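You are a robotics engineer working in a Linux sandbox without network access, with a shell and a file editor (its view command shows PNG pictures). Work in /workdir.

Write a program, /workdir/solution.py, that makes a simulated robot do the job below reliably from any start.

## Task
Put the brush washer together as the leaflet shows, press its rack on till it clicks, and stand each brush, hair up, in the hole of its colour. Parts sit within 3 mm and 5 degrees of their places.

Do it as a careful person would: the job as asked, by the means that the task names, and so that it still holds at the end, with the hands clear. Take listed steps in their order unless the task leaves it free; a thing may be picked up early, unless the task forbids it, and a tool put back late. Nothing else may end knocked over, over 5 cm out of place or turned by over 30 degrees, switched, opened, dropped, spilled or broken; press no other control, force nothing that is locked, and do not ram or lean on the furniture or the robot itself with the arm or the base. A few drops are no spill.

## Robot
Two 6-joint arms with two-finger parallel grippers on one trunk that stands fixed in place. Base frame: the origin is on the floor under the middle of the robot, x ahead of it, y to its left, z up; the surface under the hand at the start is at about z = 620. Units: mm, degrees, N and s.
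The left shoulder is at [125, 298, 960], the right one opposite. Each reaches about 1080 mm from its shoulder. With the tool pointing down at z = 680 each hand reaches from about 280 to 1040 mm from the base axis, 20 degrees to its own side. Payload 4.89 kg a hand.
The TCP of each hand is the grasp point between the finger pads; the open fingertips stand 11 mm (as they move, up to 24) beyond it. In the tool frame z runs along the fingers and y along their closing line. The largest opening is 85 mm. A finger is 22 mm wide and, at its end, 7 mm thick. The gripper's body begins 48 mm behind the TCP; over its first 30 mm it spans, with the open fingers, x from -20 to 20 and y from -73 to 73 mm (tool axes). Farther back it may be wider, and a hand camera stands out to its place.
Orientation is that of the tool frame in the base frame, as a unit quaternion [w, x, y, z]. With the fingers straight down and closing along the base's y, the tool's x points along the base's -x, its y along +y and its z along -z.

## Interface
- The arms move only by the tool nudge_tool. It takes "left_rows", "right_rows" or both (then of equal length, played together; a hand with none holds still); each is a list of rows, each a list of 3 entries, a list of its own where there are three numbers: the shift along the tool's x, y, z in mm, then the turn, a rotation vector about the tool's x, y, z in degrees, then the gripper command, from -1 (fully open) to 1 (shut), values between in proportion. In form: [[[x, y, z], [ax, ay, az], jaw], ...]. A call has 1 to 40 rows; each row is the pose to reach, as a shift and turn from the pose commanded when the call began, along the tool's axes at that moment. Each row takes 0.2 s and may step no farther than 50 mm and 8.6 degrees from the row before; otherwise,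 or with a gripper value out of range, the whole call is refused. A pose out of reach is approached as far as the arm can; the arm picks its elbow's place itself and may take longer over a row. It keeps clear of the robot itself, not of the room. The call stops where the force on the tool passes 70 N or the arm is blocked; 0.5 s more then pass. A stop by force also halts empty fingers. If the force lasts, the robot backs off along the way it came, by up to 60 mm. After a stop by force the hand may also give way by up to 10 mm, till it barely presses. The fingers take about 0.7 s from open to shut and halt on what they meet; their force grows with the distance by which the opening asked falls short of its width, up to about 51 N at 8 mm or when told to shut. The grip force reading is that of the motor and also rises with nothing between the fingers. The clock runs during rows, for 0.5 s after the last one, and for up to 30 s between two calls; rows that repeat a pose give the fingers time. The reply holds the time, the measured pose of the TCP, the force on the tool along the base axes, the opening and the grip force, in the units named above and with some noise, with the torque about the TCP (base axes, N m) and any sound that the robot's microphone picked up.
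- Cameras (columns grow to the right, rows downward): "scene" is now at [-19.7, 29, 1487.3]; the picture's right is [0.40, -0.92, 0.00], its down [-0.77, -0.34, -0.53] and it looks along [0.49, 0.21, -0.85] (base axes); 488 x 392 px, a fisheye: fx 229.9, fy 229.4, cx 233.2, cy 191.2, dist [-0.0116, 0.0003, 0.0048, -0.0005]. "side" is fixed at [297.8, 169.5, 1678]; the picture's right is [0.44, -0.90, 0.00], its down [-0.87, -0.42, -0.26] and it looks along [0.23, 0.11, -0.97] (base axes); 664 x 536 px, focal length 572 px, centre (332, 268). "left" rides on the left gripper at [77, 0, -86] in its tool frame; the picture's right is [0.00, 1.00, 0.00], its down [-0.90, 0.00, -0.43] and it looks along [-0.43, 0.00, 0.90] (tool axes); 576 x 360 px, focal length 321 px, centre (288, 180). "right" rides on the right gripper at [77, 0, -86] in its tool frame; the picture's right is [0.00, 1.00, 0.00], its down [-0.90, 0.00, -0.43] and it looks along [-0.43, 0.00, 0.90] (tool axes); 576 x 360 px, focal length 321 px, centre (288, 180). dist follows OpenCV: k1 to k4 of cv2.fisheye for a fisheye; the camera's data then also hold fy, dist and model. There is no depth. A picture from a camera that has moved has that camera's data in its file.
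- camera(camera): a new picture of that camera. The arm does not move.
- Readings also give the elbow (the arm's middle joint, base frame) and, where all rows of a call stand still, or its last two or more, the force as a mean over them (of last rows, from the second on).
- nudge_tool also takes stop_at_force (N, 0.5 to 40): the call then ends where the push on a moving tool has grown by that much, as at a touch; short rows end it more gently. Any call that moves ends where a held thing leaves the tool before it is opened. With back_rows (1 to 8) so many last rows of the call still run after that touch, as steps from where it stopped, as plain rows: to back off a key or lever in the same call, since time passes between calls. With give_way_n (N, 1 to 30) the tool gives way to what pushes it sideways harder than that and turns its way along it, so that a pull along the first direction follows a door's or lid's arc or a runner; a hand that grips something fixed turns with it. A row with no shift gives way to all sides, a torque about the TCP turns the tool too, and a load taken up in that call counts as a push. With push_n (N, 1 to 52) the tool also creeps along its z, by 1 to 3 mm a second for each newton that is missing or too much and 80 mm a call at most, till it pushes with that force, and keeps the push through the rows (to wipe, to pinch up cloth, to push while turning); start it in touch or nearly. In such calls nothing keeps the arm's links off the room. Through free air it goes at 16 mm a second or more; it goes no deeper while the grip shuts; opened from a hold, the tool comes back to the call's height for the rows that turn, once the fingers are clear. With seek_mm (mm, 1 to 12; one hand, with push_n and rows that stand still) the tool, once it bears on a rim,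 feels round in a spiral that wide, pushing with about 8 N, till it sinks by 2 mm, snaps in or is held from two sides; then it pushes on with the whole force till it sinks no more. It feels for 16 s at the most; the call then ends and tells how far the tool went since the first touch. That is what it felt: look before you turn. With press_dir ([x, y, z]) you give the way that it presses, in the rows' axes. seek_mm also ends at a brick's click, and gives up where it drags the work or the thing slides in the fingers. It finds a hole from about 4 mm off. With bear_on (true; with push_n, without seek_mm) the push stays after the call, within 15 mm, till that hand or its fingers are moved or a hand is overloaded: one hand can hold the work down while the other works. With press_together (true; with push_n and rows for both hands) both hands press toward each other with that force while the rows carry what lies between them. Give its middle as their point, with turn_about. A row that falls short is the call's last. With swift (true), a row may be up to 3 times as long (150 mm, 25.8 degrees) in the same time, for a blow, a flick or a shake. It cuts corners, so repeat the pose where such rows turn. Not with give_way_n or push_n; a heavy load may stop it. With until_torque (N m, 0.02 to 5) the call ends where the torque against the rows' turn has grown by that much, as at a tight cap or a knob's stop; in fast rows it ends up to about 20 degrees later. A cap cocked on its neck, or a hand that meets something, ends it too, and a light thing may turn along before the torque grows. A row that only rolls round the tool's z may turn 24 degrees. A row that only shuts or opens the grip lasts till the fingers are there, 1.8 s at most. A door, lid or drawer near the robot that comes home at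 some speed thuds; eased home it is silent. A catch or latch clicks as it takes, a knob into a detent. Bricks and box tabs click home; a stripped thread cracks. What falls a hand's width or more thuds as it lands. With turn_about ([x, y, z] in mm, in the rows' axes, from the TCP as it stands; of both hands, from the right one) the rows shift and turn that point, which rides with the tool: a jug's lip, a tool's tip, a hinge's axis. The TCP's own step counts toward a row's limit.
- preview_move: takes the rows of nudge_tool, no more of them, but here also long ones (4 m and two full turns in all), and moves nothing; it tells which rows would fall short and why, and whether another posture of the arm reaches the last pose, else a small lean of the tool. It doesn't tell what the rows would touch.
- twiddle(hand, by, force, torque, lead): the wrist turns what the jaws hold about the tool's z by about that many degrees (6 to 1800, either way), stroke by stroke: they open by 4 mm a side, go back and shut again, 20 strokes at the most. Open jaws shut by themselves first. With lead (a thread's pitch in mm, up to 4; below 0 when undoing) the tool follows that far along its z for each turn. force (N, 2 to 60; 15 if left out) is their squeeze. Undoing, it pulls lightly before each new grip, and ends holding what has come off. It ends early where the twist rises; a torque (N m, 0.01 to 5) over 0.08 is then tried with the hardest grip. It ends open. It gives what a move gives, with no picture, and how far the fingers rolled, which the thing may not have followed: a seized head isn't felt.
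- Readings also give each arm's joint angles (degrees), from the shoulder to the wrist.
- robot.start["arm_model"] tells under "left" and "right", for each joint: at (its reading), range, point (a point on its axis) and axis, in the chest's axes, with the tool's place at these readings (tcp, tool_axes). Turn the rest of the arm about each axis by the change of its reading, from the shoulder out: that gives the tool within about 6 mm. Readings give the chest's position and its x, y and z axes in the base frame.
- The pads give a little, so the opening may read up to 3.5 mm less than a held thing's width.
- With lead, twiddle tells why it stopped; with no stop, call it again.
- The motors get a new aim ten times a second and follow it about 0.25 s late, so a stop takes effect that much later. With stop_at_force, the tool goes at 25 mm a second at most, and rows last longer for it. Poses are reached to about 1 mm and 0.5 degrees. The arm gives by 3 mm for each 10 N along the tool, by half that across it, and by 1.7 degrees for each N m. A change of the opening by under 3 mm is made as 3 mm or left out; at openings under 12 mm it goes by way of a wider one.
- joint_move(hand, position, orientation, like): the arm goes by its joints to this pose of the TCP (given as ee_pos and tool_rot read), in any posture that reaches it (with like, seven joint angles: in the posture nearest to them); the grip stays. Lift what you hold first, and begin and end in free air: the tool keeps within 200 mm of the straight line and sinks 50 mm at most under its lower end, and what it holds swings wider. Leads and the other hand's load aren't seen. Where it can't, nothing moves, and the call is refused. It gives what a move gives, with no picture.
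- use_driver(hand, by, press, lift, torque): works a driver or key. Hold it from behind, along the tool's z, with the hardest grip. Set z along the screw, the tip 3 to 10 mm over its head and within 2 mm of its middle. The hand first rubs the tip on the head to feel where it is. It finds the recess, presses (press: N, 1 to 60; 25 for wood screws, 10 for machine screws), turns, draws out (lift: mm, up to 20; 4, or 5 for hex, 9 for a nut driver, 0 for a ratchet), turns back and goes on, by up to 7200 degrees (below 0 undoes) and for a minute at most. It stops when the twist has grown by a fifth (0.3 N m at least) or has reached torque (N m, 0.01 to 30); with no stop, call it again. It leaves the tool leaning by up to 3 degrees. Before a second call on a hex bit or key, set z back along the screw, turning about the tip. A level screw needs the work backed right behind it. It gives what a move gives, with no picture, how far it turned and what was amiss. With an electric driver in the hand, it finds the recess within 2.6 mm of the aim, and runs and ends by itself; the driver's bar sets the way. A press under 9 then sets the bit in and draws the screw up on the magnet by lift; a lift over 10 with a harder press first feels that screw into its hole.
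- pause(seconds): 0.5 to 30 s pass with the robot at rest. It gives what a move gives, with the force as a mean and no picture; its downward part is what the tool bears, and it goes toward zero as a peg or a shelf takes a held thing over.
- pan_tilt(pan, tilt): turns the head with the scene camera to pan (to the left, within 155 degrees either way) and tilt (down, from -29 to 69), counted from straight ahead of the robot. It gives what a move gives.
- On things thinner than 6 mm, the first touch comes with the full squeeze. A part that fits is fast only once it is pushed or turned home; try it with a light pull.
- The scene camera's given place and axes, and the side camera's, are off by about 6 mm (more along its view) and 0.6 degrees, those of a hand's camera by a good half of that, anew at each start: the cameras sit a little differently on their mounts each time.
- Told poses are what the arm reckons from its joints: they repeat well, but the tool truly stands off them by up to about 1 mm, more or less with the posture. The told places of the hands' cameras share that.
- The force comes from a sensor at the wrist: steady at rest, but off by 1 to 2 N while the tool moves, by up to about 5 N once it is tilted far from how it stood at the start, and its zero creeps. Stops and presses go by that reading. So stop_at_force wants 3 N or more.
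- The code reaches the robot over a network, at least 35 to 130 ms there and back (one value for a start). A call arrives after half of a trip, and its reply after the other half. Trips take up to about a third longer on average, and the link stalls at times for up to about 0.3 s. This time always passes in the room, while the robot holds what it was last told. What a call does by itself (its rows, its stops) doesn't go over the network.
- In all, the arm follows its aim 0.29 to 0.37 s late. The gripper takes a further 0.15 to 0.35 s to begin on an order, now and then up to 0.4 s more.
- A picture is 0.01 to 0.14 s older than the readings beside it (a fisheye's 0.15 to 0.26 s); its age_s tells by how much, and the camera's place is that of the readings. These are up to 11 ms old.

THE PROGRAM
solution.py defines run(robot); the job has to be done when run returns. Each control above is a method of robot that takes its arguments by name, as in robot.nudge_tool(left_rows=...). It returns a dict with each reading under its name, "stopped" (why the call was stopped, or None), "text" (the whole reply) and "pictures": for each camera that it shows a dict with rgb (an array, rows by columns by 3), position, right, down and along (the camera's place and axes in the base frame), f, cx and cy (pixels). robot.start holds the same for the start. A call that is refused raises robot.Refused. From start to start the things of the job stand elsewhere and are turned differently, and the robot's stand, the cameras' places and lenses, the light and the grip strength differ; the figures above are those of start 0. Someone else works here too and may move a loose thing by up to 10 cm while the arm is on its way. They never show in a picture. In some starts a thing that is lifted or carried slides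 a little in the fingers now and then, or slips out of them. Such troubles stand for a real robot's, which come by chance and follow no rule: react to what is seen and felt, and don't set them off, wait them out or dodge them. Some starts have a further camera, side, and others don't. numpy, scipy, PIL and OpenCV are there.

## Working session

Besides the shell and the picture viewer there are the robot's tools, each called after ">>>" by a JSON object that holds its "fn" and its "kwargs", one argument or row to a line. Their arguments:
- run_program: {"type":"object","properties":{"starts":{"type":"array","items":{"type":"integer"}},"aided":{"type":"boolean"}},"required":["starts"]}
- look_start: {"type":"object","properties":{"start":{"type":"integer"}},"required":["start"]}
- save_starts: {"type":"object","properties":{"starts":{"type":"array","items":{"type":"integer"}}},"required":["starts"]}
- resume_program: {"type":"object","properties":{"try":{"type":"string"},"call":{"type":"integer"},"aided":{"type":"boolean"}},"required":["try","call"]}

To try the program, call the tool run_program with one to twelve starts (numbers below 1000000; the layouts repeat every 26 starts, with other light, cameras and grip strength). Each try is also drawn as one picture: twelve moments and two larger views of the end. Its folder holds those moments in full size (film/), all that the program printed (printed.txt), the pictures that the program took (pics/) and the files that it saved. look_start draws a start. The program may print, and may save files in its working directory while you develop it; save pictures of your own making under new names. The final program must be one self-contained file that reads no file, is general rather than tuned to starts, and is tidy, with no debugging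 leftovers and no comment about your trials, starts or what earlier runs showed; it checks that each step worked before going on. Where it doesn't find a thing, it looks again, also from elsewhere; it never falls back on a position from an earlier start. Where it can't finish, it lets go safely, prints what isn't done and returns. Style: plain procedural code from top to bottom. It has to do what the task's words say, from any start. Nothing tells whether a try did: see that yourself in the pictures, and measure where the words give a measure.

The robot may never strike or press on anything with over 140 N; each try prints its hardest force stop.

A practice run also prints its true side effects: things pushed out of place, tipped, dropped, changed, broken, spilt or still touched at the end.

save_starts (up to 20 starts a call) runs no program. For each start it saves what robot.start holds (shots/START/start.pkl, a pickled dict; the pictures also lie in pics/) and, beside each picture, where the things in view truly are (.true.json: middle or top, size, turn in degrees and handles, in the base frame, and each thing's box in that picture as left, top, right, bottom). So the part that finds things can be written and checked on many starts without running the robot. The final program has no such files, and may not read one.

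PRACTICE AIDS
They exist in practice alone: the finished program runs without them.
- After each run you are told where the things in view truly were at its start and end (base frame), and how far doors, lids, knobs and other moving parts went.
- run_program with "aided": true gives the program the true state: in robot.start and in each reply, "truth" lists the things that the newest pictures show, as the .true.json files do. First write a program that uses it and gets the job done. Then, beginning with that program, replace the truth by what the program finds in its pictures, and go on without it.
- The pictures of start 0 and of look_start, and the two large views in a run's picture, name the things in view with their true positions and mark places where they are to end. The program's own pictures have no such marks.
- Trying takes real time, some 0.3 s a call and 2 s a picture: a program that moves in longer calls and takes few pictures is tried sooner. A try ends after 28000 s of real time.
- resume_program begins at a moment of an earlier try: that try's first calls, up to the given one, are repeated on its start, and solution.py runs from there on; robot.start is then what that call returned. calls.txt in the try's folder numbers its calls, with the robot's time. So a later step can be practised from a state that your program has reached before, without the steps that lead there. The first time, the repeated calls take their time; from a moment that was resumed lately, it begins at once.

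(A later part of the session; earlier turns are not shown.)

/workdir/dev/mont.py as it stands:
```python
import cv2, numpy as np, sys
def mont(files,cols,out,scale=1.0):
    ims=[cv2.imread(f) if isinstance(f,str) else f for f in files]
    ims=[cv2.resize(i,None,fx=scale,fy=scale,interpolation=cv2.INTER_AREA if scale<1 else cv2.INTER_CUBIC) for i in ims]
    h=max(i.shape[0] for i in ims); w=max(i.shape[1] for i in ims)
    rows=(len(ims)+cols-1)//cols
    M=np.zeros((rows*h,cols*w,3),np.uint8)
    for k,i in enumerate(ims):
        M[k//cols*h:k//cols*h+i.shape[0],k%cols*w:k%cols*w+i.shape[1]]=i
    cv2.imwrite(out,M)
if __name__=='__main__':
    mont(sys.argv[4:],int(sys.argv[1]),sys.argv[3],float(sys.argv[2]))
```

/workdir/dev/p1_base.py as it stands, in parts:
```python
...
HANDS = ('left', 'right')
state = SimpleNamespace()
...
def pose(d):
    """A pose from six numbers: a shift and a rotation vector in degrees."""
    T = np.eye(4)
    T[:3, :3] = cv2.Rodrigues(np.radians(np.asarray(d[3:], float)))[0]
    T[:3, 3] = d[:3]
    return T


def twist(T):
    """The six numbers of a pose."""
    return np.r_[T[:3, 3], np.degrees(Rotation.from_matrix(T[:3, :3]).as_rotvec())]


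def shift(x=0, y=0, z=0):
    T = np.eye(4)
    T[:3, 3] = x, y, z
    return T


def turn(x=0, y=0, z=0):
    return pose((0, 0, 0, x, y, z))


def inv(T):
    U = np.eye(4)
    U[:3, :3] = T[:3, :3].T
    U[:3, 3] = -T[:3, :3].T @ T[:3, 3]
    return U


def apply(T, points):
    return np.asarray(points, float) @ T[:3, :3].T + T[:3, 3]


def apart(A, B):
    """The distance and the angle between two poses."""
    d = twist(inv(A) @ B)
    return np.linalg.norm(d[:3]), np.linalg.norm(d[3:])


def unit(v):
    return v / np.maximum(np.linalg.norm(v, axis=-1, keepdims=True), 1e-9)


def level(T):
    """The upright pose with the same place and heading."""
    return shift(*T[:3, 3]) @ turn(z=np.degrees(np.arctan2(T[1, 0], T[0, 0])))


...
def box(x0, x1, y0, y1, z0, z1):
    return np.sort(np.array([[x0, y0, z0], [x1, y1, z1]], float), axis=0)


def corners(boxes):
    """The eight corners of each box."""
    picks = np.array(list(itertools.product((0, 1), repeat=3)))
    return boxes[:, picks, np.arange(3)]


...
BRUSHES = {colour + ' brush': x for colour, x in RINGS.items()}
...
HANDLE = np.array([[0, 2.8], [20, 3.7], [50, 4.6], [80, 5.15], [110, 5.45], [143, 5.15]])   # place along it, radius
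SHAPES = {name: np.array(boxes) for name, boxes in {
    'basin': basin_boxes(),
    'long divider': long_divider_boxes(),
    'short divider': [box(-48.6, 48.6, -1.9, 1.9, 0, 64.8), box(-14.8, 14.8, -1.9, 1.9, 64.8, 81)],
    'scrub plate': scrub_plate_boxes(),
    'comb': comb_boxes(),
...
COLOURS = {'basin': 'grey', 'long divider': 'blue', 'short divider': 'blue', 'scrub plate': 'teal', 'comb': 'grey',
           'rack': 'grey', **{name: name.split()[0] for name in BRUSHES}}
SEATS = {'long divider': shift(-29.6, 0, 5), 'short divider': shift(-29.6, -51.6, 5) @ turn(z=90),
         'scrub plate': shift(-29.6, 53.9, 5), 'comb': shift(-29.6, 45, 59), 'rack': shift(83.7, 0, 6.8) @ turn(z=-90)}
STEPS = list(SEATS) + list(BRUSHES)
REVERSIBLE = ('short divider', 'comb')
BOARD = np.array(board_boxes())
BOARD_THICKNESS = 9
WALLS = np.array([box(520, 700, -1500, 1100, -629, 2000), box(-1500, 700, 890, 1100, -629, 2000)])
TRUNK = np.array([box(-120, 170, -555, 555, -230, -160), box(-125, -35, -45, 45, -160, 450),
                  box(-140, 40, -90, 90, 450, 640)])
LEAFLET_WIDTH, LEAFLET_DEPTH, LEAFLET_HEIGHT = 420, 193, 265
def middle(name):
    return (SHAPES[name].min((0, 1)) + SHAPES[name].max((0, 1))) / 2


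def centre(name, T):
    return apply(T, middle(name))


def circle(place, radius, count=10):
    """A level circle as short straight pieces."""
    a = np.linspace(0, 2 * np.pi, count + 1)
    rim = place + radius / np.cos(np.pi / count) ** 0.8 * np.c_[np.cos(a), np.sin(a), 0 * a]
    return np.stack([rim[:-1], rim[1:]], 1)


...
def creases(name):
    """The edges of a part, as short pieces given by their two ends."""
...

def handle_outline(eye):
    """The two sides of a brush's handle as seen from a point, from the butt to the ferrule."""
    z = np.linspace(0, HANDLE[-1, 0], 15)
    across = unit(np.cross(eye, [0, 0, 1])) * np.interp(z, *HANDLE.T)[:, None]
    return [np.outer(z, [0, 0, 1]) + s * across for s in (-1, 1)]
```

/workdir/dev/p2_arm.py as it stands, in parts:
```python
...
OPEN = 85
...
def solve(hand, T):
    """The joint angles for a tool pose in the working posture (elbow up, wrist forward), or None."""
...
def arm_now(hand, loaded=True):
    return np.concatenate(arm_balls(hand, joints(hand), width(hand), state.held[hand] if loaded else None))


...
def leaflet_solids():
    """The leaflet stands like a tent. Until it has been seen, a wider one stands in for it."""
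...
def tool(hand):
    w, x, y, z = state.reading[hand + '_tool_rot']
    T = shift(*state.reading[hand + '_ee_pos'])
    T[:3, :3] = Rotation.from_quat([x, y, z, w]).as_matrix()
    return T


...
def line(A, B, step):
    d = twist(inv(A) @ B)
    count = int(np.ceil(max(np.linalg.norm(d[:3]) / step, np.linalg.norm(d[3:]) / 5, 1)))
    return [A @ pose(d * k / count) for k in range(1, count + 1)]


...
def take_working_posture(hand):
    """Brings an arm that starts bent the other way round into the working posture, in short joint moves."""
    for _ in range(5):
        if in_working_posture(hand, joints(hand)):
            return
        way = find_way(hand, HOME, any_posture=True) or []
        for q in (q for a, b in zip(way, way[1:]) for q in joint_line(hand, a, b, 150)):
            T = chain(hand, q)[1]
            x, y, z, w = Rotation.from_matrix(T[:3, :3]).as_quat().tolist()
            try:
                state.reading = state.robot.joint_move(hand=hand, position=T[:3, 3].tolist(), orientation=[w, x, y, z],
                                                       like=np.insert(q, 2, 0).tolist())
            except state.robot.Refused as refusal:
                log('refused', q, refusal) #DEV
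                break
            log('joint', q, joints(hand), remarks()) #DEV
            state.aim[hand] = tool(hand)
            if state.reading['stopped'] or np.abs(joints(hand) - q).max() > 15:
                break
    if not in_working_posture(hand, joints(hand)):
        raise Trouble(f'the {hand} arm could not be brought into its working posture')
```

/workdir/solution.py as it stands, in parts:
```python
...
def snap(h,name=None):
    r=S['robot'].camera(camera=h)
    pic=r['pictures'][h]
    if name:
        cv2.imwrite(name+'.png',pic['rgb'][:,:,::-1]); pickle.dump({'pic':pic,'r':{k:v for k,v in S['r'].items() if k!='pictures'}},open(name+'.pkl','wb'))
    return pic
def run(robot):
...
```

```bash
cd /workdir
python3 - <<'E'
import re
s=open('dev/p1_base.py').read()
s=s.replace('''def corners(boxes):
    """The eight corners of each box."""
    picks = np.array(list(itertools.product((0, 1), repeat=3)))
    return boxes[:, picks, np.arange(3)]
''','''def lattice(boxes, count=2):
    """Points spread evenly through each box: its corners, unless more are asked for."""
    shares = np.array(list(itertools.product(np.linspace(0, 1, count), repeat=3)))
    return boxes[:, :1] + shares * (boxes[:, 1:] - boxes[:, :1])
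''')
s=s.replace('''def handle_outline(eye):
    """The two sides of a brush's handle as seen from a point, from the butt to the ferrule."""
    z = np.linspace(0, HANDLE[-1, 0], 15)
    across = unit(np.cross(eye, [0, 0, 1])) * np.interp(z, *HANDLE.T)[:, None]
    return [np.outer(z, [0, 0, 1]) + s * across for s in (-1, 1)]''','''def edges(name, eye):
    """The edges that a part shows to a point in its frame. A brush shows the outline of its handle."""
    if name not in BRUSHES:
        return creases(name)
    z = np.linspace(0, HANDLE[-1, 0], 15)
    across = unit(np.cross(eye, [0, 0, 1])) * np.interp(z, *HANDLE.T)[:, None]
    ring = np.r_[np.outer(z, [0, 0, 1]) + across, (np.outer(z, [0, 0, 1]) - across)[::-1]]
    return np.stack([ring, np.roll(ring, 1, axis=0)], 1)


@lru_cache(None)
def lumps(name):
    """The convex pieces of a part that have its colour, as points."""
    if name not in BRUSHES:
        return lattice(SHAPES[name])
    rims = [circle([0, 0, z], radius)[:, 0] for z, radius in HANDLE]
    return np.array([np.r_[a, b] for a, b in zip(rims, rims[1:])])


def resting(name, roll):
    """The pose of a part that is rolled about its x and rests with its middle over the origin."""
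    T = turn(x=roll) @ shift(*-middle(name))
    return shift(z=-apply(T, lattice(SHAPES[name]))[..., 2].min()) @ T''')
s=s.replace('''STEPS = list(SEATS)''','''ROLLS = {'basin': (0,), 'long divider': (0, 90, -90), 'short divider': (0, 90), 'scrub plate': (0, -102, 132),
         'comb': (0, 100), 'rack': (0, 90), **{name: (90,) for name in BRUSHES}}   # the ways that a part can rest
STEPS = list(SEATS)''')
open('dev/p1_base.py','w').write(s)
E
cat > dev/p3_see.py <<'E'
from p2_arm import *
# ---------------------------------------------------------------- pictures

HUES = {'grey': (0.03, 0.0), 'wood': (0.15, -0.22), 'blue': (-0.3, 0.42), 'teal': (-0.8, -0.03),
        'green': (-0.55, -0.5), 'red': (0.9, -0.12), 'yellow': (0.21, -1.1)}   # log of red and of blue over green


def told_eye(picture):
    T = shift(*picture['position'])
    T[:3, :3] = Rotation.from_matrix(np.c_[picture['right'], picture['down'], picture['along']]).as_matrix()
    return T


def view_of(camera, picture):
    """A picture as a pinhole would see it, with the colour of each pixel and the robot as it stood."""
    rgb = picture['rgb']
    lens = np.array([[picture['f'], 0, picture['cx'] - 0.5], [0, picture.get('fy', picture['f']), picture['cy'] - 0.5],
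                     [0, 0, 1]])
    if 'dist' in picture:
        model = cv2.fisheye if picture.get('model') == 'fisheye' else cv2
        straight = np.array([[picture['f'], 0, 400], [0, picture['f'], 300], [0, 0, 1]])
        maps = model.initUndistortRectifyMap(lens, picture['dist'], np.eye(3), straight, (800, 600), cv2.CV_32FC1)
        rgb, lens = cv2.remap(rgb, *maps, cv2.INTER_LINEAR), straight
    rgb = cv2.GaussianBlur(rgb.astype(np.float32), (0, 0), 0.6)
    logs = np.log(cv2.GaussianBlur(rgb, (0, 0), 0.6) + 8)
    hue = logs[..., ::2] - logs[..., 1:2]
    nearest = np.argmin([((hue - np.float32(h)) ** 2).sum(-1) for h in HUES.values()], axis=0)
    holder = tool(camera) if camera in HANDS else told_eye(picture)
    arms = np.concatenate([arm_now(hand, loaded=False) for hand in HANDS])
    view = SimpleNamespace(camera=camera, holder=holder, lens=lens, rgb=rgb, size=np.array(rgb.shape[1::-1]),
                           colour={name: (nearest == k).astype(np.uint8) for k, name in enumerate(HUES)})
    view.arms = arms[np.linalg.norm(arms[:, :3] - eye(view)[:3, 3], axis=1) > arms[:, 3] + 25]
    return view


def snap(camera):
    return view_of(camera, state.robot.camera(camera=camera)['pictures'][camera])


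def eye(view):
    return view.holder @ state.mounts.get(view.camera, np.eye(4))


def project(view, points):
    p = apply(inv(eye(view)), points) @ view.lens.T
    return p[..., :2] / np.maximum(p[..., 2:], 1)


def on_plane(view, pixels, height):
    """Where the rays of these pixels meet a level plane."""
    C = eye(view)
    rays = (np.asarray(pixels) - view.lens[:2, 2]) / view.lens.diagonal()[:2] @ C[:3, :2].T + C[:3, 2]
    return C[:3, 3] + rays * (height - C[2, 3]) / np.minimum(rays[..., 2:], -1e-3)


def sample(image, pixels):
    flat = pixels.reshape(len(pixels), -1, 2).astype(np.float32)
    how = cv2.INTER_CUBIC if image.ndim == 3 else cv2.INTER_LINEAR
    return cv2.remap(image.astype(np.float32), flat, None, how).reshape(pixels.shape[:-1] + image.shape[2:])


def silhouette(view, groups):
    """The pixels that convex bodies cover, each given by points."""
    mask = np.zeros(view.rgb.shape[:2], np.uint8)
    for pixels, depth in zip(project(view, groups), apply(inv(eye(view)), groups)[..., 2]):
        if (depth > 10).any():
            cv2.fillConvexPoly(mask, cv2.convexHull(np.int32(pixels[depth > 10] * 8)), 1, shift=3)
    return mask


def robot_mask(view):
    mask = silhouette(view, apply(state.chest, lattice(TRUNK[:1], 9)))
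    local = apply(inv(eye(view)), view.arms[:, :3])
    for pixel, p, radius in zip(project(view, view.arms[:, :3]), local, view.arms[:, 3]):
        if p[2] > 0.4 * np.linalg.norm(p):
            size = view.lens[0, 0] * radius * np.linalg.norm(p) / p[2] ** 2
            cv2.circle(mask, tuple(np.int32(pixel).tolist()), int(size) + 3, 1, -1)
    return mask


def things(without):
    """The name and pose of each part that has been seen, whether it is held or not."""
    held = {load[0]: tool(hand) @ load[1] for hand, load in state.held.items() if load}
    return {name: T for name, T in {**state.places, **held}.items() if name != without}


def screens(without):
    """The boxes that can hide a part."""
    solids = [(T, SHAPES[name]) for name, T in things(without).items()]
    return solids + [(state.chest, TRUNK[:1])] + (leaflet_solids() if state.leaflet is not None else [])


def in_sight(points, origin, solids, balls=np.zeros((0, 4)), slack=3.0):
    """Which points can be seen from the origin. What lies within the slack of a point does not hide it."""
    rays, lengths = unit(origin - points), np.linalg.norm(origin - points, axis=1)[:, None]
    along = rays @ (balls[:, :3] - origin).T
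    missed = ((balls[:, :3] - origin) ** 2).sum(1) - along ** 2 > (balls[:, 3] + 1) ** 2
    free = (missed | (along > 0) | (-along > lengths)).all(1)
    for T, boxes in solids:
        steps = (rays @ T[:3, :3] + 1e-9)[:, None, None]
        reach = (boxes + [[0.03], [-0.03]] - apply(inv(T), points)[:, None, None]) / steps
        enter, leave = reach.min(2).max(-1), reach.max(2).min(-1)
        free &= ~((leave > np.maximum(enter, slack)) & (enter < lengths)).any(1)
    return free


# ---------------------------------------------------------------- fitting a part's edges to pictures

def edge_clues(name, T, view, reach):
    """For each edge in sight: its place, its pull per mm, its weight, and the steps in the picture beside it."""
    C = eye(view)
    pieces = apply(T, edges(name, apply(inv(T), C[:3, 3])))
    ends = project(view, pieces)
    keep = (apply(inv(C), pieces)[..., 2].min(1) > 20) & ((ends > 3) & (ends < view.size - 4)).all((1, 2))
    pieces = pieces[keep & (np.linalg.norm(ends[:, 1] - ends[:, 0], axis=1) > 2.5)]
    probes = (np.array([[0.85, 0.15], [0.15, 0.85]]) @ pieces).reshape(-1, 3)
    seen = in_sight(probes, C[:3, 3], screens(name), view.arms)
    if name not in BRUSHES:
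        seen &= in_sight(probes, C[:3, 3], [(T, SHAPES[name])], slack=0)
    pieces = pieces[seen.reshape(-1, 2).all(1)]
    if len(pieces) < 3:
        return None
    ends, places = project(view, pieces), pieces.mean(1)
    mid, span = ends.mean(1), ends[:, 1] - ends[:, 0]
    normal = unit(span[:, ::-1] * [-1, 1])
    across = np.arange(-reach - 2, reach + 2.1, 0.5)
    spots = (mid[:, None, None] + span[:, None, None] * np.linspace(-0.35, 0.35, 5)[:, None, None]
             + normal[:, None, None] * across[:, None])
    profile, coloured = sample(view.rgb, spots).mean(1), sample(view.colour[COLOURS[name]], spots).mean(1)
    slope = np.linalg.norm(profile[:, 2:] - profile[:, :-2], axis=-1)
    before, here, after = slope[:, 2:-4], slope[:, 3:-3], slope[:, 4:-2]
    strength = (here >= before) * (here >= after) * here / (here + 2 + 0.05 * profile[:, 4:-4].mean(-1))
    cover = silhouette(view, apply(T, lumps(name)))
    for side, share in ((-2, coloured[:, :-8]), (2, coloured[:, 8:])):
        inside = sample(cover, mid + side * normal)[:, None]
        strength *= inside * (0.15 + 0.85 * share) + (1 - inside) * (1 - 0.5 * share)
    offsets = across[4:-4] + np.clip(0.25 * (before - after) / np.minimum(before - 2 * here + after, -1e-6), -0.3, 0.3)
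    best = np.argsort(-strength, axis=1)[:, :2 + int(reach) // 5]
    local = apply(inv(C), places)
    pull = np.c_[normal, -(normal * local[:, :2]).sum(1) / local[:, 2]] * view.lens[0, 0] / local[:, 2:] @ C[:3, :3].T
    weights = np.clip(np.linalg.norm(span, axis=1) / 14, 0.4, 1)
    return places, pull, weights, np.take_along_axis(offsets, best, 1), np.take_along_axis(strength, best, 1)


def leverage(frame, places, pull):
    """How many pixels each edge moves for each mm and each degree of a motion in this frame."""
    pull = pull @ frame[:3, :3]
    return np.c_[pull, np.radians(np.cross(apply(inv(frame), places), pull))]


def likeliest(J, weights, offsets, strengths, mean, spread, blur, starts):
    """The motion that lays most edges on steps in the picture, sought from several starts with a shrinking blur."""
    x = np.r_[np.zeros((1, len(mean))), state.random.normal(mean, spread, (starts, len(mean)))]
    for sigma in np.geomspace(blur, 0.6, 7):
        shares = strengths * np.exp(-0.5 * ((offsets - (x @ J.T)[..., None]) / sigma) ** 2)
        total = shares.sum(-1) + 0.08
        scale = weights / total / sigma ** 2
        normal = (scale * shares.sum(-1))[:, None] * J.T @ J + np.diag(spread ** -2.0)
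        x = np.linalg.solve(normal, ((scale * (shares * offsets).sum(-1)) @ J + mean / spread ** 2)[..., None])[..., 0]
    return x[np.argmax(np.log(total) @ weights - 0.5 * (((x - mean) / spread) ** 2).sum(1))]


def fit(name, T, views, spread, frame=None, calibrate=False):
    """Fits a part's pose to pictures. The spread tells how far it may be off, along and about the frame's axes.

    Gives the pose, the share of the edges that were found and their weight. It can refine the camera's mount too.
    """
    frame = level(T @ shift(*middle(name))) if frame is None else frame
    spread = np.r_[spread, np.repeat([2.5, 0.4] if calibrate else [1e-3, 1e-3], 3),
                   np.full(3 * len(views), 0.4 if len(views) > 1 else 1e-3)]
    x, first, hand = np.zeros(len(spread)), T, views[0].camera
    mount, views = state.mounts[hand], [SimpleNamespace(**vars(view)) for view in views]
    holders = [view.holder for view in views]
    nearest = min(np.linalg.norm(eye(view)[:3, 3] - centre(name, T)) for view in views)
    doubt = (spread[:3].max() + spread[3:6].max() + spread[6]) * views[0].lens[0, 0] / nearest
    for reach, starts in ((int(np.clip(2 * doubt, 4, 30)), 40), (int(np.clip(doubt / 2, 3, 8)), 8), (3, 0), (2, 0)):
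        rows = []
        for k, view in enumerate(views):
            clues = edge_clues(name, T, view, reach)
            if clues:
                own = np.kron(np.eye(len(views))[k], -clues[1])
                J = np.c_[leverage(frame @ pose(x[:6]), *clues[:2]), -leverage(eye(view), *clues[:2]), own]
                rows.append((J, *clues[2:]))
        if not rows:
            return SimpleNamespace(pose=first, share=0.0, weight=0.0, merit=0.0)
        J, weights, offsets, strengths = map(np.concatenate, zip(*rows))
        step = likeliest(J, weights, offsets, strengths, -x, spread, max(reach / 5, 0.8), starts)
        x += step
        T = frame @ pose(x[:6]) @ inv(frame) @ first
        state.mounts[hand] = mount @ pose(x[6:12] * calibrate)
        for view, holder, error in zip(views, holders, x[12:].reshape(-1, 3)):
            view.holder = shift(*error) @ holder
    hits = (np.minimum(strengths / 0.2, 1) * (np.abs(offsets - (J @ step)[:, None]) < 1)).max(1)
    show(name, T, views, hits @ weights / weights.sum(), weights.sum(), x) #DEV
    return SimpleNamespace(pose=T, share=hits @ weights / weights.sum(), weight=weights.sum(),
                           merit=(hits - 0.5) @ weights)


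# ---------------------------------------------------------------- finding things in pictures

def marks(boxes, count, colour, weight):
    """Points that should show a colour, or, with a weight below zero, should not."""
    return lattice(np.array(boxes), count).reshape(-1, 3), colour, weight


def scan(view, expected, frame, span):
    """The level pose near a frame at which the points of a thing best show their colours, and how well (0 to 1)."""
    free = 1 - robot_mask(view)
    maps = {colour: cv2.GaussianBlur((2.0 * view.colour[colour] - 1) * free, (0, 0), 1.5) for _, colour, _ in expected}
    tries = state.random.uniform(-1, 1, (6000, 3)) * span
    for narrow in (0.08, 0.04, 0.02, 0.01, 0.005):
        cos, sin = np.cos(np.radians(tries[:, 2:])), np.sin(np.radians(tries[:, 2:]))
        scores = 0
        for points, colour, weight in expected:
            x, y, z = points.T
            moved = np.stack([tries[:, :1] + cos * x - sin * y, tries[:, 1:2] + sin * x + cos * y, z + 0 * cos], -1)
            scores += weight * sample(maps[colour], project(view, apply(frame, moved))).mean(1)
        best = tries[np.argsort(-scores)[:30]]
        tries = np.r_[best, state.random.normal(np.repeat(best, 20, axis=0), narrow * np.array(span))]
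    quality = scores.max() / sum(abs(weight) for _, _, weight in expected)
    return frame @ shift(*best[0, :2]) @ turn(z=best[0, 2]), quality


def scan_for_board(view):
    """A grey basin on a wooden table, with no wood to the table's sides."""
    top, sides = -BOARD_THICKNESS, (-1, 1)
    expected = [marks([box(-90, 30, -90, 90, 45, 65)], 3, 'grey', 2),
                marks([box(-195, 495, s * 340, s * 485, top, top) for s in sides], 4, 'wood', 2),
                marks([box(-90, 30, s * 135, s * 170, 10, 10) for s in sides], 3, 'wood', 1),
                marks([box(-195, -125, -300, 300, top, top)], 4, 'wood', 1),
                marks([box(-150, 495, s * 515, s * 560, top, top) for s in sides], 4, 'wood', -2)]
    return scan(view, expected, shift(550, 0, TABLE_TOP + BOARD_THICKNESS), (400, 700, 80))


def scan_for_leaflet(view):
    """A grey sheet that leans back, with wood before it and beside it."""
    lean, half = np.arctan2(LEAFLET_DEPTH / 2, LEAFLET_HEIGHT), LEAFLET_WIDTH / 2
    face = shift(x=-LEAFLET_DEPTH / 2) @ turn(y=np.degrees(lean))
    expected = [marks([box(0, 0, 6 - half, half - 6, 6, 110)], 6, 'grey', 2),
                marks([box(0, 0, s * (half + 6), s * (half + 30), 0, 110) for s in (-1, 1)], 3, 'wood', 1),
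                marks([box(-25, -6, -half, half, 0, 0)], 5, 'wood', 1)]
    expected = [(apply(face, points), colour, weight) for points, colour, weight in expected]
    return scan(view, expected, state.board @ shift(300, 0, -BOARD_THICKNESS), (80, 220, 20))


def unexplained(name, view):
    """The pixels that show the table and are not covered by the robot or by another known thing."""
    covered = robot_mask(view)
    for T, boxes in screens(name):
        covered |= silhouette(view, apply(T, lattice(boxes, 2 if len(boxes) > 1 else 9)))
    if COLOURS[name] != 'grey' and 'basin' in state.places:
        covered &= robot_mask(view) | (1 - silhouette(view, apply(state.places['basin'], lumps('basin'))))
    ground = apply(inv(state.board), on_plane(view, np.dstack(np.meshgrid(*map(np.arange, view.size))), TABLE_TOP))
    on_table = ((ground[..., :2] > BOARD[1, 0, :2] + 6) & (ground[..., :2] < BOARD[1, 1, :2] - 6)).all(-1)
    return (on_table | (COLOURS[name] != 'grey')) * (1 - cv2.dilate(covered, np.ones((5, 5))))


def search(name, view):
    """Resting poses whose silhouette fits a patch of the part's colour, each with its overlap, the best first."""
    free = unexplained(name, view).astype(np.uint8)
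    patches = cv2.morphologyEx(view.colour[COLOURS[name]] * free, cv2.MORPH_OPEN, np.ones((2, 2)))
    _, labels, stats, middles = cv2.connectedComponentsWithStats(patches)
    floor, found = state.board[2, 3], []
    for k in 1 + np.argsort(-stats[1:, cv2.CC_STAT_AREA])[:4]:
        if stats[k, cv2.CC_STAT_AREA] < 120:
            break
        pad = 60
        layers = [np.pad(np.float32(layer), pad, constant_values=rim) for layer, rim in ((labels == k, 0), (free, 0))]
        for roll, yaw in itertools.product(ROLLS[name], range(0, 360, 12)):
            T = turn(z=yaw) @ resting(name, roll)
            height = floor + centre(name, T)[2]
            T = shift(*on_plane(view, middles[k], height)[:2], floor) @ T
            cover = silhouette(view, apply(T, lumps(name)))
            u, v, w, h = cv2.boundingRect(cover)
            if w * h == 0:
                continue
            both, shown = (cv2.matchTemplate(layer[v + pad // 2:v + h + 3 * pad // 2, u + pad // 2:u + w + 3 * pad // 2],
                                             np.float32(cover[v:v + h, u:u + w]), cv2.TM_CCORR) for layer in layers)
            overlap = both / (0.8 * shown + 0.2 * cover.sum() + stats[k, cv2.CC_STAT_AREA] - both)
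            _, best, _, offset = cv2.minMaxLoc(overlap)
            moved = on_plane(view, middles[k] + offset - pad // 2, height) - on_plane(view, middles[k], height)
            found.append((best, shift(*moved) @ T))
    distinct = []
    for overlap, T in sorted(found, key=lambda entry: -entry[0]):
        if len(distinct) < 4 and all(d > 25 or angle > 20 for d, angle in (apart(T, U) for _, U in distinct)):
            distinct.append((overlap, T))
    return distinct
E
sed -i 's/^BOARD_THICKNESS = 9/TABLE_TOP, BOARD_THICKNESS = 620, 9/' dev/p1_base.py
cat > dev/p0_dev.py <<'E'
import time as _time
DEV = {'n': 0, 't0': _time.time(), 'pics': True, 'dir': '.'}
def log(*a):
    import numpy as np
    def f(x):
        if isinstance(x, np.ndarray): return np.array2string(np.round(x, 2), max_line_width=200, suppress_small=True)
        if isinstance(x, float): return '%.2f' % x
        return str(x)
    with open(DEV['dir'] + '/log.txt', 'a') as o:
        o.write('%6.1f c%d ' % (state.reading.get('clock', 0), DEV.get('calls', 0)) + ' '.join(map(f, a)) + '\n')
def remarks():
    keys = ('clock', 'left_', 'right_', 'chest', 'head')
    return ' | '.join(l for l in state.reading['text'].split('\n') if l.strip() and not l.startswith(keys))
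def overlay(name, T, view, s=1.5):
    im = cv2.resize((255 * (np.clip(view.rgb[:, :, ::-1], 0, 255) / 255.) ** .7).astype(np.uint8), None, fx=s, fy=s, interpolation=cv2.INTER_CUBIC)
    C = eye(view)
    pieces = apply(T, edges(name, apply(inv(T), C[:3, 3])))
    ok = in_sight(pieces.mean(1), C[:3, 3], screens(name), view.arms) & (apply(inv(C), pieces)[..., 2].min(1) > 20)
    if name not in BRUSHES: ok &= in_sight(pieces.mean(1), C[:3, 3], [(T, SHAPES[name])], slack=0)
    for p, q in project(view, pieces[ok]):
        p, q = p * .75 + q * .25, p * .25 + q * .75
        cv2.line(im, tuple((((p + .5) * s - .5) * 16).astype(int).tolist()), tuple((((q + .5) * s - .5) * 16).astype(int).tolist()), (255, 0, 255), 1, cv2.LINE_AA, 4)
    return cv2.rotate(im, cv2.ROTATE_180)
def show(name, T, views, share, weight, x):
    DEV['n'] += 1
    log('  fit', DEV['n'], name, len(views), 'share', float(share), 'w', round(weight), 'x', x[:6], 'at', twist(T), *(['mount', x[6:12]] if abs(x[6]) > .01 else []))
    if DEV['pics']:
        cv2.imwrite(DEV['dir'] + '/f%03d.jpg' % DEV['n'], np.concatenate([overlay(name, T, v) for v in views[-2:]], 1), [1, 85])
E
cat > dev/build.sh <<'E'
#!/bin/bash
# usage: build.sh dev|final [job file] [out]
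cd /workdir/dev
job=${2:-p4_job.py}; out=${3:-/workdir/solution.py}
if [ "$1" = final ]; then
  cat p1_base.py p2_arm.py p3_see.py $job | sed -E 's/^from p[0-9]_[a-z]+ import \*$/\n/' | grep -v '#DEV' > $out
else
  cat p1_base.py p0_dev.py p2_arm.py p3_see.py $job | sed -E 's/^from p[0-9]_[a-z]+ import \*$/\n/' > $out
fi
python3 -m py_compile $out && wc -l $out
E
chmod +x dev/build.sh
cat > dev/off.py <<'E'
"""offline harness: from off import *"""
import sys,os,pickle,json,glob,time,subprocess
sys.path.insert(0,'/workdir/dev'); sys.path.insert(0,'/tmp')
subprocess.run(['/workdir/dev/build.sh','dev','p4_job.py' if os.path.exists('/workdir/dev/p4_job.py') else '/dev/null','/tmp/sol.py'],stdout=subprocess.DEVNULL)
from sol import *
import sol
from mont import mont
np.set_printoptions(precision=2,suppress=True,linewidth=200)
os.makedirs('/tmp/off',exist_ok=True); DEV['dir']='/tmp/off'
for f in glob.glob('/tmp/off/*'): os.remove(f)
def boot(s):
    d=pickle.load(open(f'/workdir/shots/{s}/start.pkl','rb'))
    state.reading=d; state.chest=shift(*d['chest position'])
    state.shoulders={h:state.chest@shift(*d['arm_model'][h]['point'][0]) for h in HANDS}
    state.leaflet=None; state.places={}; state.surveyed=False; state.held={h:None for h in HANDS}
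    state.aim={h:tool(h) for h in HANDS}; state.opening={h:OPEN for h in HANDS}; state.random=np.random.default_rng(0)
    state.mounts={h:inv(tool(h))@told_eye(d['pictures'][h]) for h in HANDS}
    return d
def truth(s):
    o={}
    for k in (s%26,s):
        for f in glob.glob(f'/workdir/shots/{k}/pics/*.true.json'):
            for t in json.load(open(f))['things']: o[t['name']]=t
    return o
def load(f):
    d=pickle.load(open(f,'rb')); state.reading=d['r']
    h=min(HANDS,key=lambda h:np.linalg.norm(np.array(d['r'][h+'_ee_pos'])-d['pic']['position']))
    return view_of(h,d['pic'])
ALL=list(range(26))+list(range(1001,1021))
E
cat > dev/t_board.py <<'E'
from off import *
ims=[]
for s in ALL:
    d=boot(s); t=truth(s); t0=time.time()
    v=view_of('scene',d['pictures']['scene'])
    B,q=scan_for_board(v); state.board=B
    L,ql=scan_for_leaflet(v)
    b=t.get('brush basin') or t['washer parts board']
    l=[x for k,x in t.items() if 'leaf' in k]
    print(s,'board err',B[:2,3]-b['centre'][:2],'%.1f'%((twist(B)[5]-b['yaw']-90+180)%360-180),'q %.2f'%q,'leaf',twist(inv(B)@L)[[0,1,5]],'%.2f'%ql,(L[:2,3]-l[0]['centre'][:2]) if l else '','%.1fs'%(time.time()-t0))
E
python3 dev/t_board.py
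```

```text
0 board err [4.86 2.95] -1.2 q 0.75 leaf [303.95 121.29  -3.76] 0.61  0.7s
1 board err [-9.05 -4.22] 0.9 q 0.75 leaf [309.36  53.39   0.14] 0.70 [-1.56  5.03] 0.5s
2 board err [-2.75 -5.34] -0.8 q 0.75 leaf [317.03  93.63  -4.41] 0.68 [ 0.51 -6.99] 0.5s
3 board err [-12.86   7.97] 0.7 q 0.82 leaf [337.33  57.99   6.77] 0.71  0.5s
4 board err [-21.66  -3.08] -0.5 q 0.80 leaf [324.56 100.57   0.41] 0.72  0.6s
5 board err [-10.61  11.17] -0.4 q 0.82 leaf [330.79  58.36  -3.31] 0.74  0.5s
6 board err [-27.7    6.62] 1.2 q 0.82 leaf [324.17  44.74   6.81] 0.65  0.5s
7 board err [-28.22   3.28] 3.0 q 0.74 leaf [326.41  14.13  -7.4 ] 0.62  0.5s
8 board err [-7.35 -9.89] 0.1 q 0.67 leaf [349.97 -40.45   0.08] 0.49  0.5s
9 board err [5.52 2.12] 0.0 q 0.69 leaf [293.72  13.88  -0.5 ] 0.69  0.5s
10 board err [-17.26  11.77] 0.8 q 0.81 leaf [328.34   7.49 -11.45] 0.59  0.5s
11 board err [ 7.07 15.31] 1.7 q 0.80 leaf [328.88  23.37 -10.39] 0.68  0.5s
12 board err [-16.85   8.65] -1.1 q 0.84 leaf [313.04 -58.49   4.37] 0.72 [-4.94 11.37] 0.5s
13 board err [-16.58  -6.32] -0.1 q 0.83 leaf [340.8   35.51  -0.42] 0.58  0.5s
14 board err [-8.49 -7.25] -0.5 q 0.79 leaf [313.29  22.97  -4.01] 0.72  0.5s
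15 board err [-0.45 -1.42] -9.8 q 0.73 leaf [284.18 116.97   7.71] 0.72  0.5sTraceback (most recent call last):
  File "/workdir/dev/t_board.py", line 8, in <module>
    b=t.get('brush basin') or t['washer parts board']
                              ~^^^^^^^^^^^^^^^^^^^^^^
KeyError: 'washer parts board'
```

```bash
cd /workdir && python3 - <<'E'
s=open('dev/p3_see.py').read()
a=s.index('def scan(view'); b=s.index('def unexplained')
s=s[:a]+'''def scan(views, expected, frame, span):
    """The level pose near a frame at which the points of a thing best show their colours, and how well (0 to 1)."""
    masks = [1 - robot_mask(view) for view in views]
    terms = [(view, points, weight, cv2.GaussianBlur((2.0 * view.colour[colour] - 1) * free, (0, 0), 1.5))
             for view, free in zip(views, masks) for points, colour, weight in expected]
    tries = state.random.uniform(-1, 1, (8000, 3)) * span
    for narrow in (0.08, 0.04, 0.02, 0.01, 0.005):
        cos, sin = np.cos(np.radians(tries[:, 2:])), np.sin(np.radians(tries[:, 2:]))
        scores = 0
        for view, points, weight, image in terms:
            x, y, z = points.T
            moved = np.stack([tries[:, :1] + cos * x - sin * y, tries[:, 1:2] + sin * x + cos * y, z + 0 * cos], -1)
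            scores += weight * sample(image, project(view, apply(frame, moved))).mean(1)
        best = tries[np.argsort(-scores)[:30]]
        tries = np.r_[best, state.random.normal(np.repeat(best, 20, axis=0), narrow * np.array(span))]
    quality = scores.max() / sum(abs(weight) for _, _, weight in expected)
    return frame @ shift(*best[0, :2]) @ turn(z=best[0, 2]), quality


def scan_for_board(view):
    """A grey basin on a wooden table, with no wood to the table's sides."""
    top, sides = -BOARD_THICKNESS, (-1, 1)
    expected = [marks([box(-100, 42, -100, 100, 20, 68)], 4, 'grey', 2),
                marks([box(-195, 495, s * 400, s * 492, top, top) for s in sides], 4, 'wood', 2),
                marks([box(-90, 10, s * 135, s * 160, 40, 40) for s in sides], 3, 'wood', 1),
                marks([box(-195, -115, -120, 120, 0, 0), box(130, 170, -120, 120, 0, 0)], 4, 'wood', 1),
                marks([box(-100, 495, s * 508, s * 550, top, top) for s in sides], 4, 'wood', -2)]
    return scan([view], expected, shift(550, 0, TABLE_TOP + BOARD_THICKNESS), (400, 700, 80))


def scan_for_leaflet(views):
    """A grey sheet that leans back, with wood before it and beside it."""
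    lean, half = np.degrees(np.arctan2(LEAFLET_DEPTH / 2, LEAFLET_HEIGHT)), LEAFLET_WIDTH / 2
    face = shift(x=-LEAFLET_DEPTH / 2) @ turn(y=lean)
    expected = [marks([box(0, 0, 4 - half, half - 4, 3, 12), box(0, 0, 4 - half, half - 4, 30, 110)], 5, 'grey', 2),
                marks([box(0, 0, s * (half + 4), s * (half + 20), 0, 110) for s in (-1, 1)], 3, 'wood', 1),
                marks([box(-12, -3, -half, half, 0, 0)], 5, 'wood', 1)]
    expected = [(apply(face, points), colour, weight) for points, colour, weight in expected]
    return scan(views, expected, state.board @ shift(300, 0, -BOARD_THICKNESS), (80, 220, 20))


'''+s[b:]
s=s.replace('''    return lattice(np.array(boxes), count).reshape(-1, 3), colour, weight''','''    return np.unique(lattice(np.array(boxes), count).reshape(-1, 3), axis=0), colour, weight''')
open('dev/p3_see.py','w').write(s)
E
cat >> dev/off.py <<'E'
def true_board(s):
    t=truth(s)
    if 'brush basin' in t: b=t['brush basin']; return shift(*b['centre'][:2],629)@turn(z=b['yaw']+90)
    b=t['stippling brush']; return shift(*b['centre'][:2],629)@turn(z=b['yaw']+90)@shift(33,209,0)
E
cat > dev/t_board.py <<'E'
from off import *
for s in ALL:
    d=boot(s); t=truth(s); t0=time.time()
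    v=view_of('scene',d['pictures']['scene'])
    B,q=scan_for_board(v); state.board=true_board(s)
    L,ql=scan_for_leaflet([v]+[view_of(h,d['pictures'][h]) for h in HANDS])
    l=[x for k,x in t.items() if 'leaf' in k]
    print(s,'board err',twist(inv(state.board)@B)[[0,1,5]].round(),'q %.2f'%q,'leaf',twist(inv(state.board)@L)[[0,1,5]].round(),'%.2f'%ql,(L[:2,3]-l[0]['centre'][:2]).round() if l else '','%.1fs'%(time.time()-t0))
E
python3 dev/t_board.py
```

```text
0 board err [14.  6. -1.] q 0.68 leaf [290.  83.  -2.] 0.94  0.6s
1 board err [ 1. -2. -1.] q 0.71 leaf [303.  52.   2.] 1.61 [2. 3.] 0.5s
2 board err [-2. -7. -1.] q 0.67 leaf [322.  92.  -3.] 1.34 [7. 1.] 0.5s
3 board err [-0.  6.  1.] q 0.71 leaf [318.  56.   5.] 1.06  0.6s
4 board err [-8. -2. -0.] q 0.76 leaf [312.  93.   2.] 0.90  0.6s
5 board err [ 6. 10.  1.] q 0.76 leaf [311.  52.  -3.] 1.11  0.6s
6 board err [-14.   8.   2.] q 0.74 leaf [309.  30.  11.] 0.79  0.5s
7 board err [-5.  6.  4.] q 0.66 leaf [313.  26.  -0.] 1.13  0.5s
8 board err [ 8. -7. -1.] q 0.59 leaf [335. -49.  -1.] 0.68  0.5s
9 board err [3. 2. 0.] q 0.63 leaf [290.  10.   1.] 1.22  0.6s
10 board err [-12.  12.   0.] q 0.70 leaf [326.  14.  -7.] 1.33  0.5s
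11 board err [14. 10.  2.] q 0.72 leaf [317.  30.  -2.] 0.97  0.5s
12 board err [-1.  8.  0.] q 0.76 leaf [307. -65.   3.] 1.07 [7. 2.] 0.9s
13 board err [ 4. -3. -1.] q 0.75 leaf [323.  35.   6.] 1.01  0.5s
14 board err [ 2. -7.  0.] q 0.70 leaf [303.  13.  -5.] 0.81  0.5s
15 board err [-3. -3. -1.] q 0.69 leaf [302.  73.  -0.] 1.28  0.6s
16 board err [-20.  -4.   0.] q 0.64 leaf [312. -35.  -7.] 0.54  0.8s
17 board err [ 6. -4. -2.] q 0.67 leaf [357.  45. -11.] 0.55  0.5s
18 board err [  9. -13.  -3.] q 0.68 leaf [304.  48.   0.] 1.29  0.7s
19 board err [18. -3. -0.] q 0.63 leaf [369.  -4.  -8.] 0.52  0.5s
20 board err [ -3. -11.  -0.] q 0.80 leaf [307. -40.   4.] 1.21 [ 1. -0.] 0.5s
21 board err [11.  3. -0.] q 0.67 leaf [309.  65.   2.] 0.86  0.5s
22 board err [ 6. 11.  0.] q 0.74 leaf [297.   7.  -3.] 0.88  0.5s
23 board err [-7.  2.  0.] q 0.66 leaf [293.  47.   2.] 1.01  0.5s
24 board err [  1. -11.   0.] q 0.72 leaf [285.  53.  -1.] 0.99  0.5s
25 board err [-9.  2. -1.] q 0.79 leaf [318.  74.  -8.] 1.11  0.5s
1001 board err [-3. -2.  1.] q 0.68 leaf [326.  35.   7.] 0.94  0.5s
1002 board err [10. -2.  1.] q 0.70 leaf [297.   6.  -3.] 0.78  0.5s
1003 board err [20. 13.  0.] q 0.68 leaf [309.  77.  -1.] 1.35  0.5s
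1004 board err [-16.   6.  -1.] q 0.55 leaf [318. -36.  -6.] 1.13 [ 4. -1.] 0.5s
1005 board err [14.  7. -1.] q 0.64 leaf [316. 162.   3.] 0.54  0.5s
1006 board err [ 4. -5. -2.] q 0.80 leaf [304.  67.   2.] 1.16  0.5s
1007 board err [-2.  8. -0.] q 0.63 leaf [339.  14.   3.] 0.52  0.5s
1008 board err [10.  2. -1.] q 0.71 leaf [309. -30.   4.] 1.55 [ 3. 10.] 0.5s
1009 board err [ 8. 20. -0.] q 0.73 leaf [306.  -0.   2.] 0.89  0.4s
1010 board err [-10. -12.  -1.] q 0.63 leaf [297.   7.  -3.] 1.11  0.4s
1011 board err [ 121. -609.  -69.] q 0.30 leaf [314. -36.  -7.] 0.49  0.5s
1012 board err [12.  7.  1.] q 0.64 leaf [303.  60.   1.] 0.83  0.5s
1013 board err [  6. -11.  -3.] q 0.67 leaf [325.  72.  -8.] 1.46 [ 5. -2.] 0.5s
1014 board err [-14.  -9.   1.] q 0.67 leaf [284.  84.  -3.] 1.34 [-3.  0.] 0.5s
1015 board err [-0. 15.  1.] q 0.83 leaf [301.  73.  -0.] 1.03 [ 0. 24.] 0.6s
1016 board err [16. 15. -1.] q 0.70 leaf [321.  92.  -4.] 1.35 [6. 1.] 0.5s
1017 board err [ -4. -12.  -0.] q 0.73 leaf [321.  53.   5.] 0.99  0.6s
1018 board err [-7. 35. -0.] q 0.35 leaf [349. 165.   5.] 0.37  0.5s
1019 board err [-13.   8.  -2.] q 0.74 leaf [293.  63.   1.] 0.95  0.5s
1020 board err [-4.  0. -0.] q 0.76 leaf [314.  28.   9.] 1.02  0.5s
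```

```bash
cd /workdir && cat > /tmp/t.py <<'E'
import sys; sys.path.insert(0,'/workdir/dev')
from off import *
pal=np.array([[128,128,128],[60,120,170],[255,60,0],[160,160,0],[0,200,0],[0,0,255],[0,255,255]],np.uint8)
ims=[]
for s in (1011,1018,1005,19):
    d=boot(s); v=view_of('scene',d['pictures']['scene'])
    lab=sum(k*v.colour[c] for k,c in enumerate(HUES)); m=robot_mask(v)
    ims+=[v.rgb[150:450,200:600,::-1].astype(np.uint8),(pal[lab]*(1-.6*m[...,None]))[150:450,200:600].astype(np.uint8)]
    B=true_board(s)
    for P in ([[-30,0,5],[-30,40,5],[-60,-40,5]],[[-140,0,0],[-140,-100,0],[130,-200,0],[100,-150,0]],[[300,-400,-9],[400,-400,-9],[-190,0,-9]]):
        c=np.log(sample(v.rgb,project(v,apply(B,P)))+8); print(s,np.median(c[:,::2]-c[:,1:2],0),end=' ')
    print()
mont(ims,4,'/tmp/a.png',1.1)
E
python3 /tmp/t.py
```

```text
1011 [ 0.07 -0.13] 1011 [ 0.2  -0.36] 1011 [ 0.24 -0.3 ] 
1018 [ 0.1 -0.1] 1018 [ 0.22 -0.32] 1018 [ 0.26 -0.28] 
1005 [ 0.01 -0.01] 1005 [ 0.14 -0.23] 1005 [ 0.19 -0.2 ] 
19 [-0.06  0.02] 19 [ 0.09 -0.22] 19 [ 0.13 -0.16] 
```

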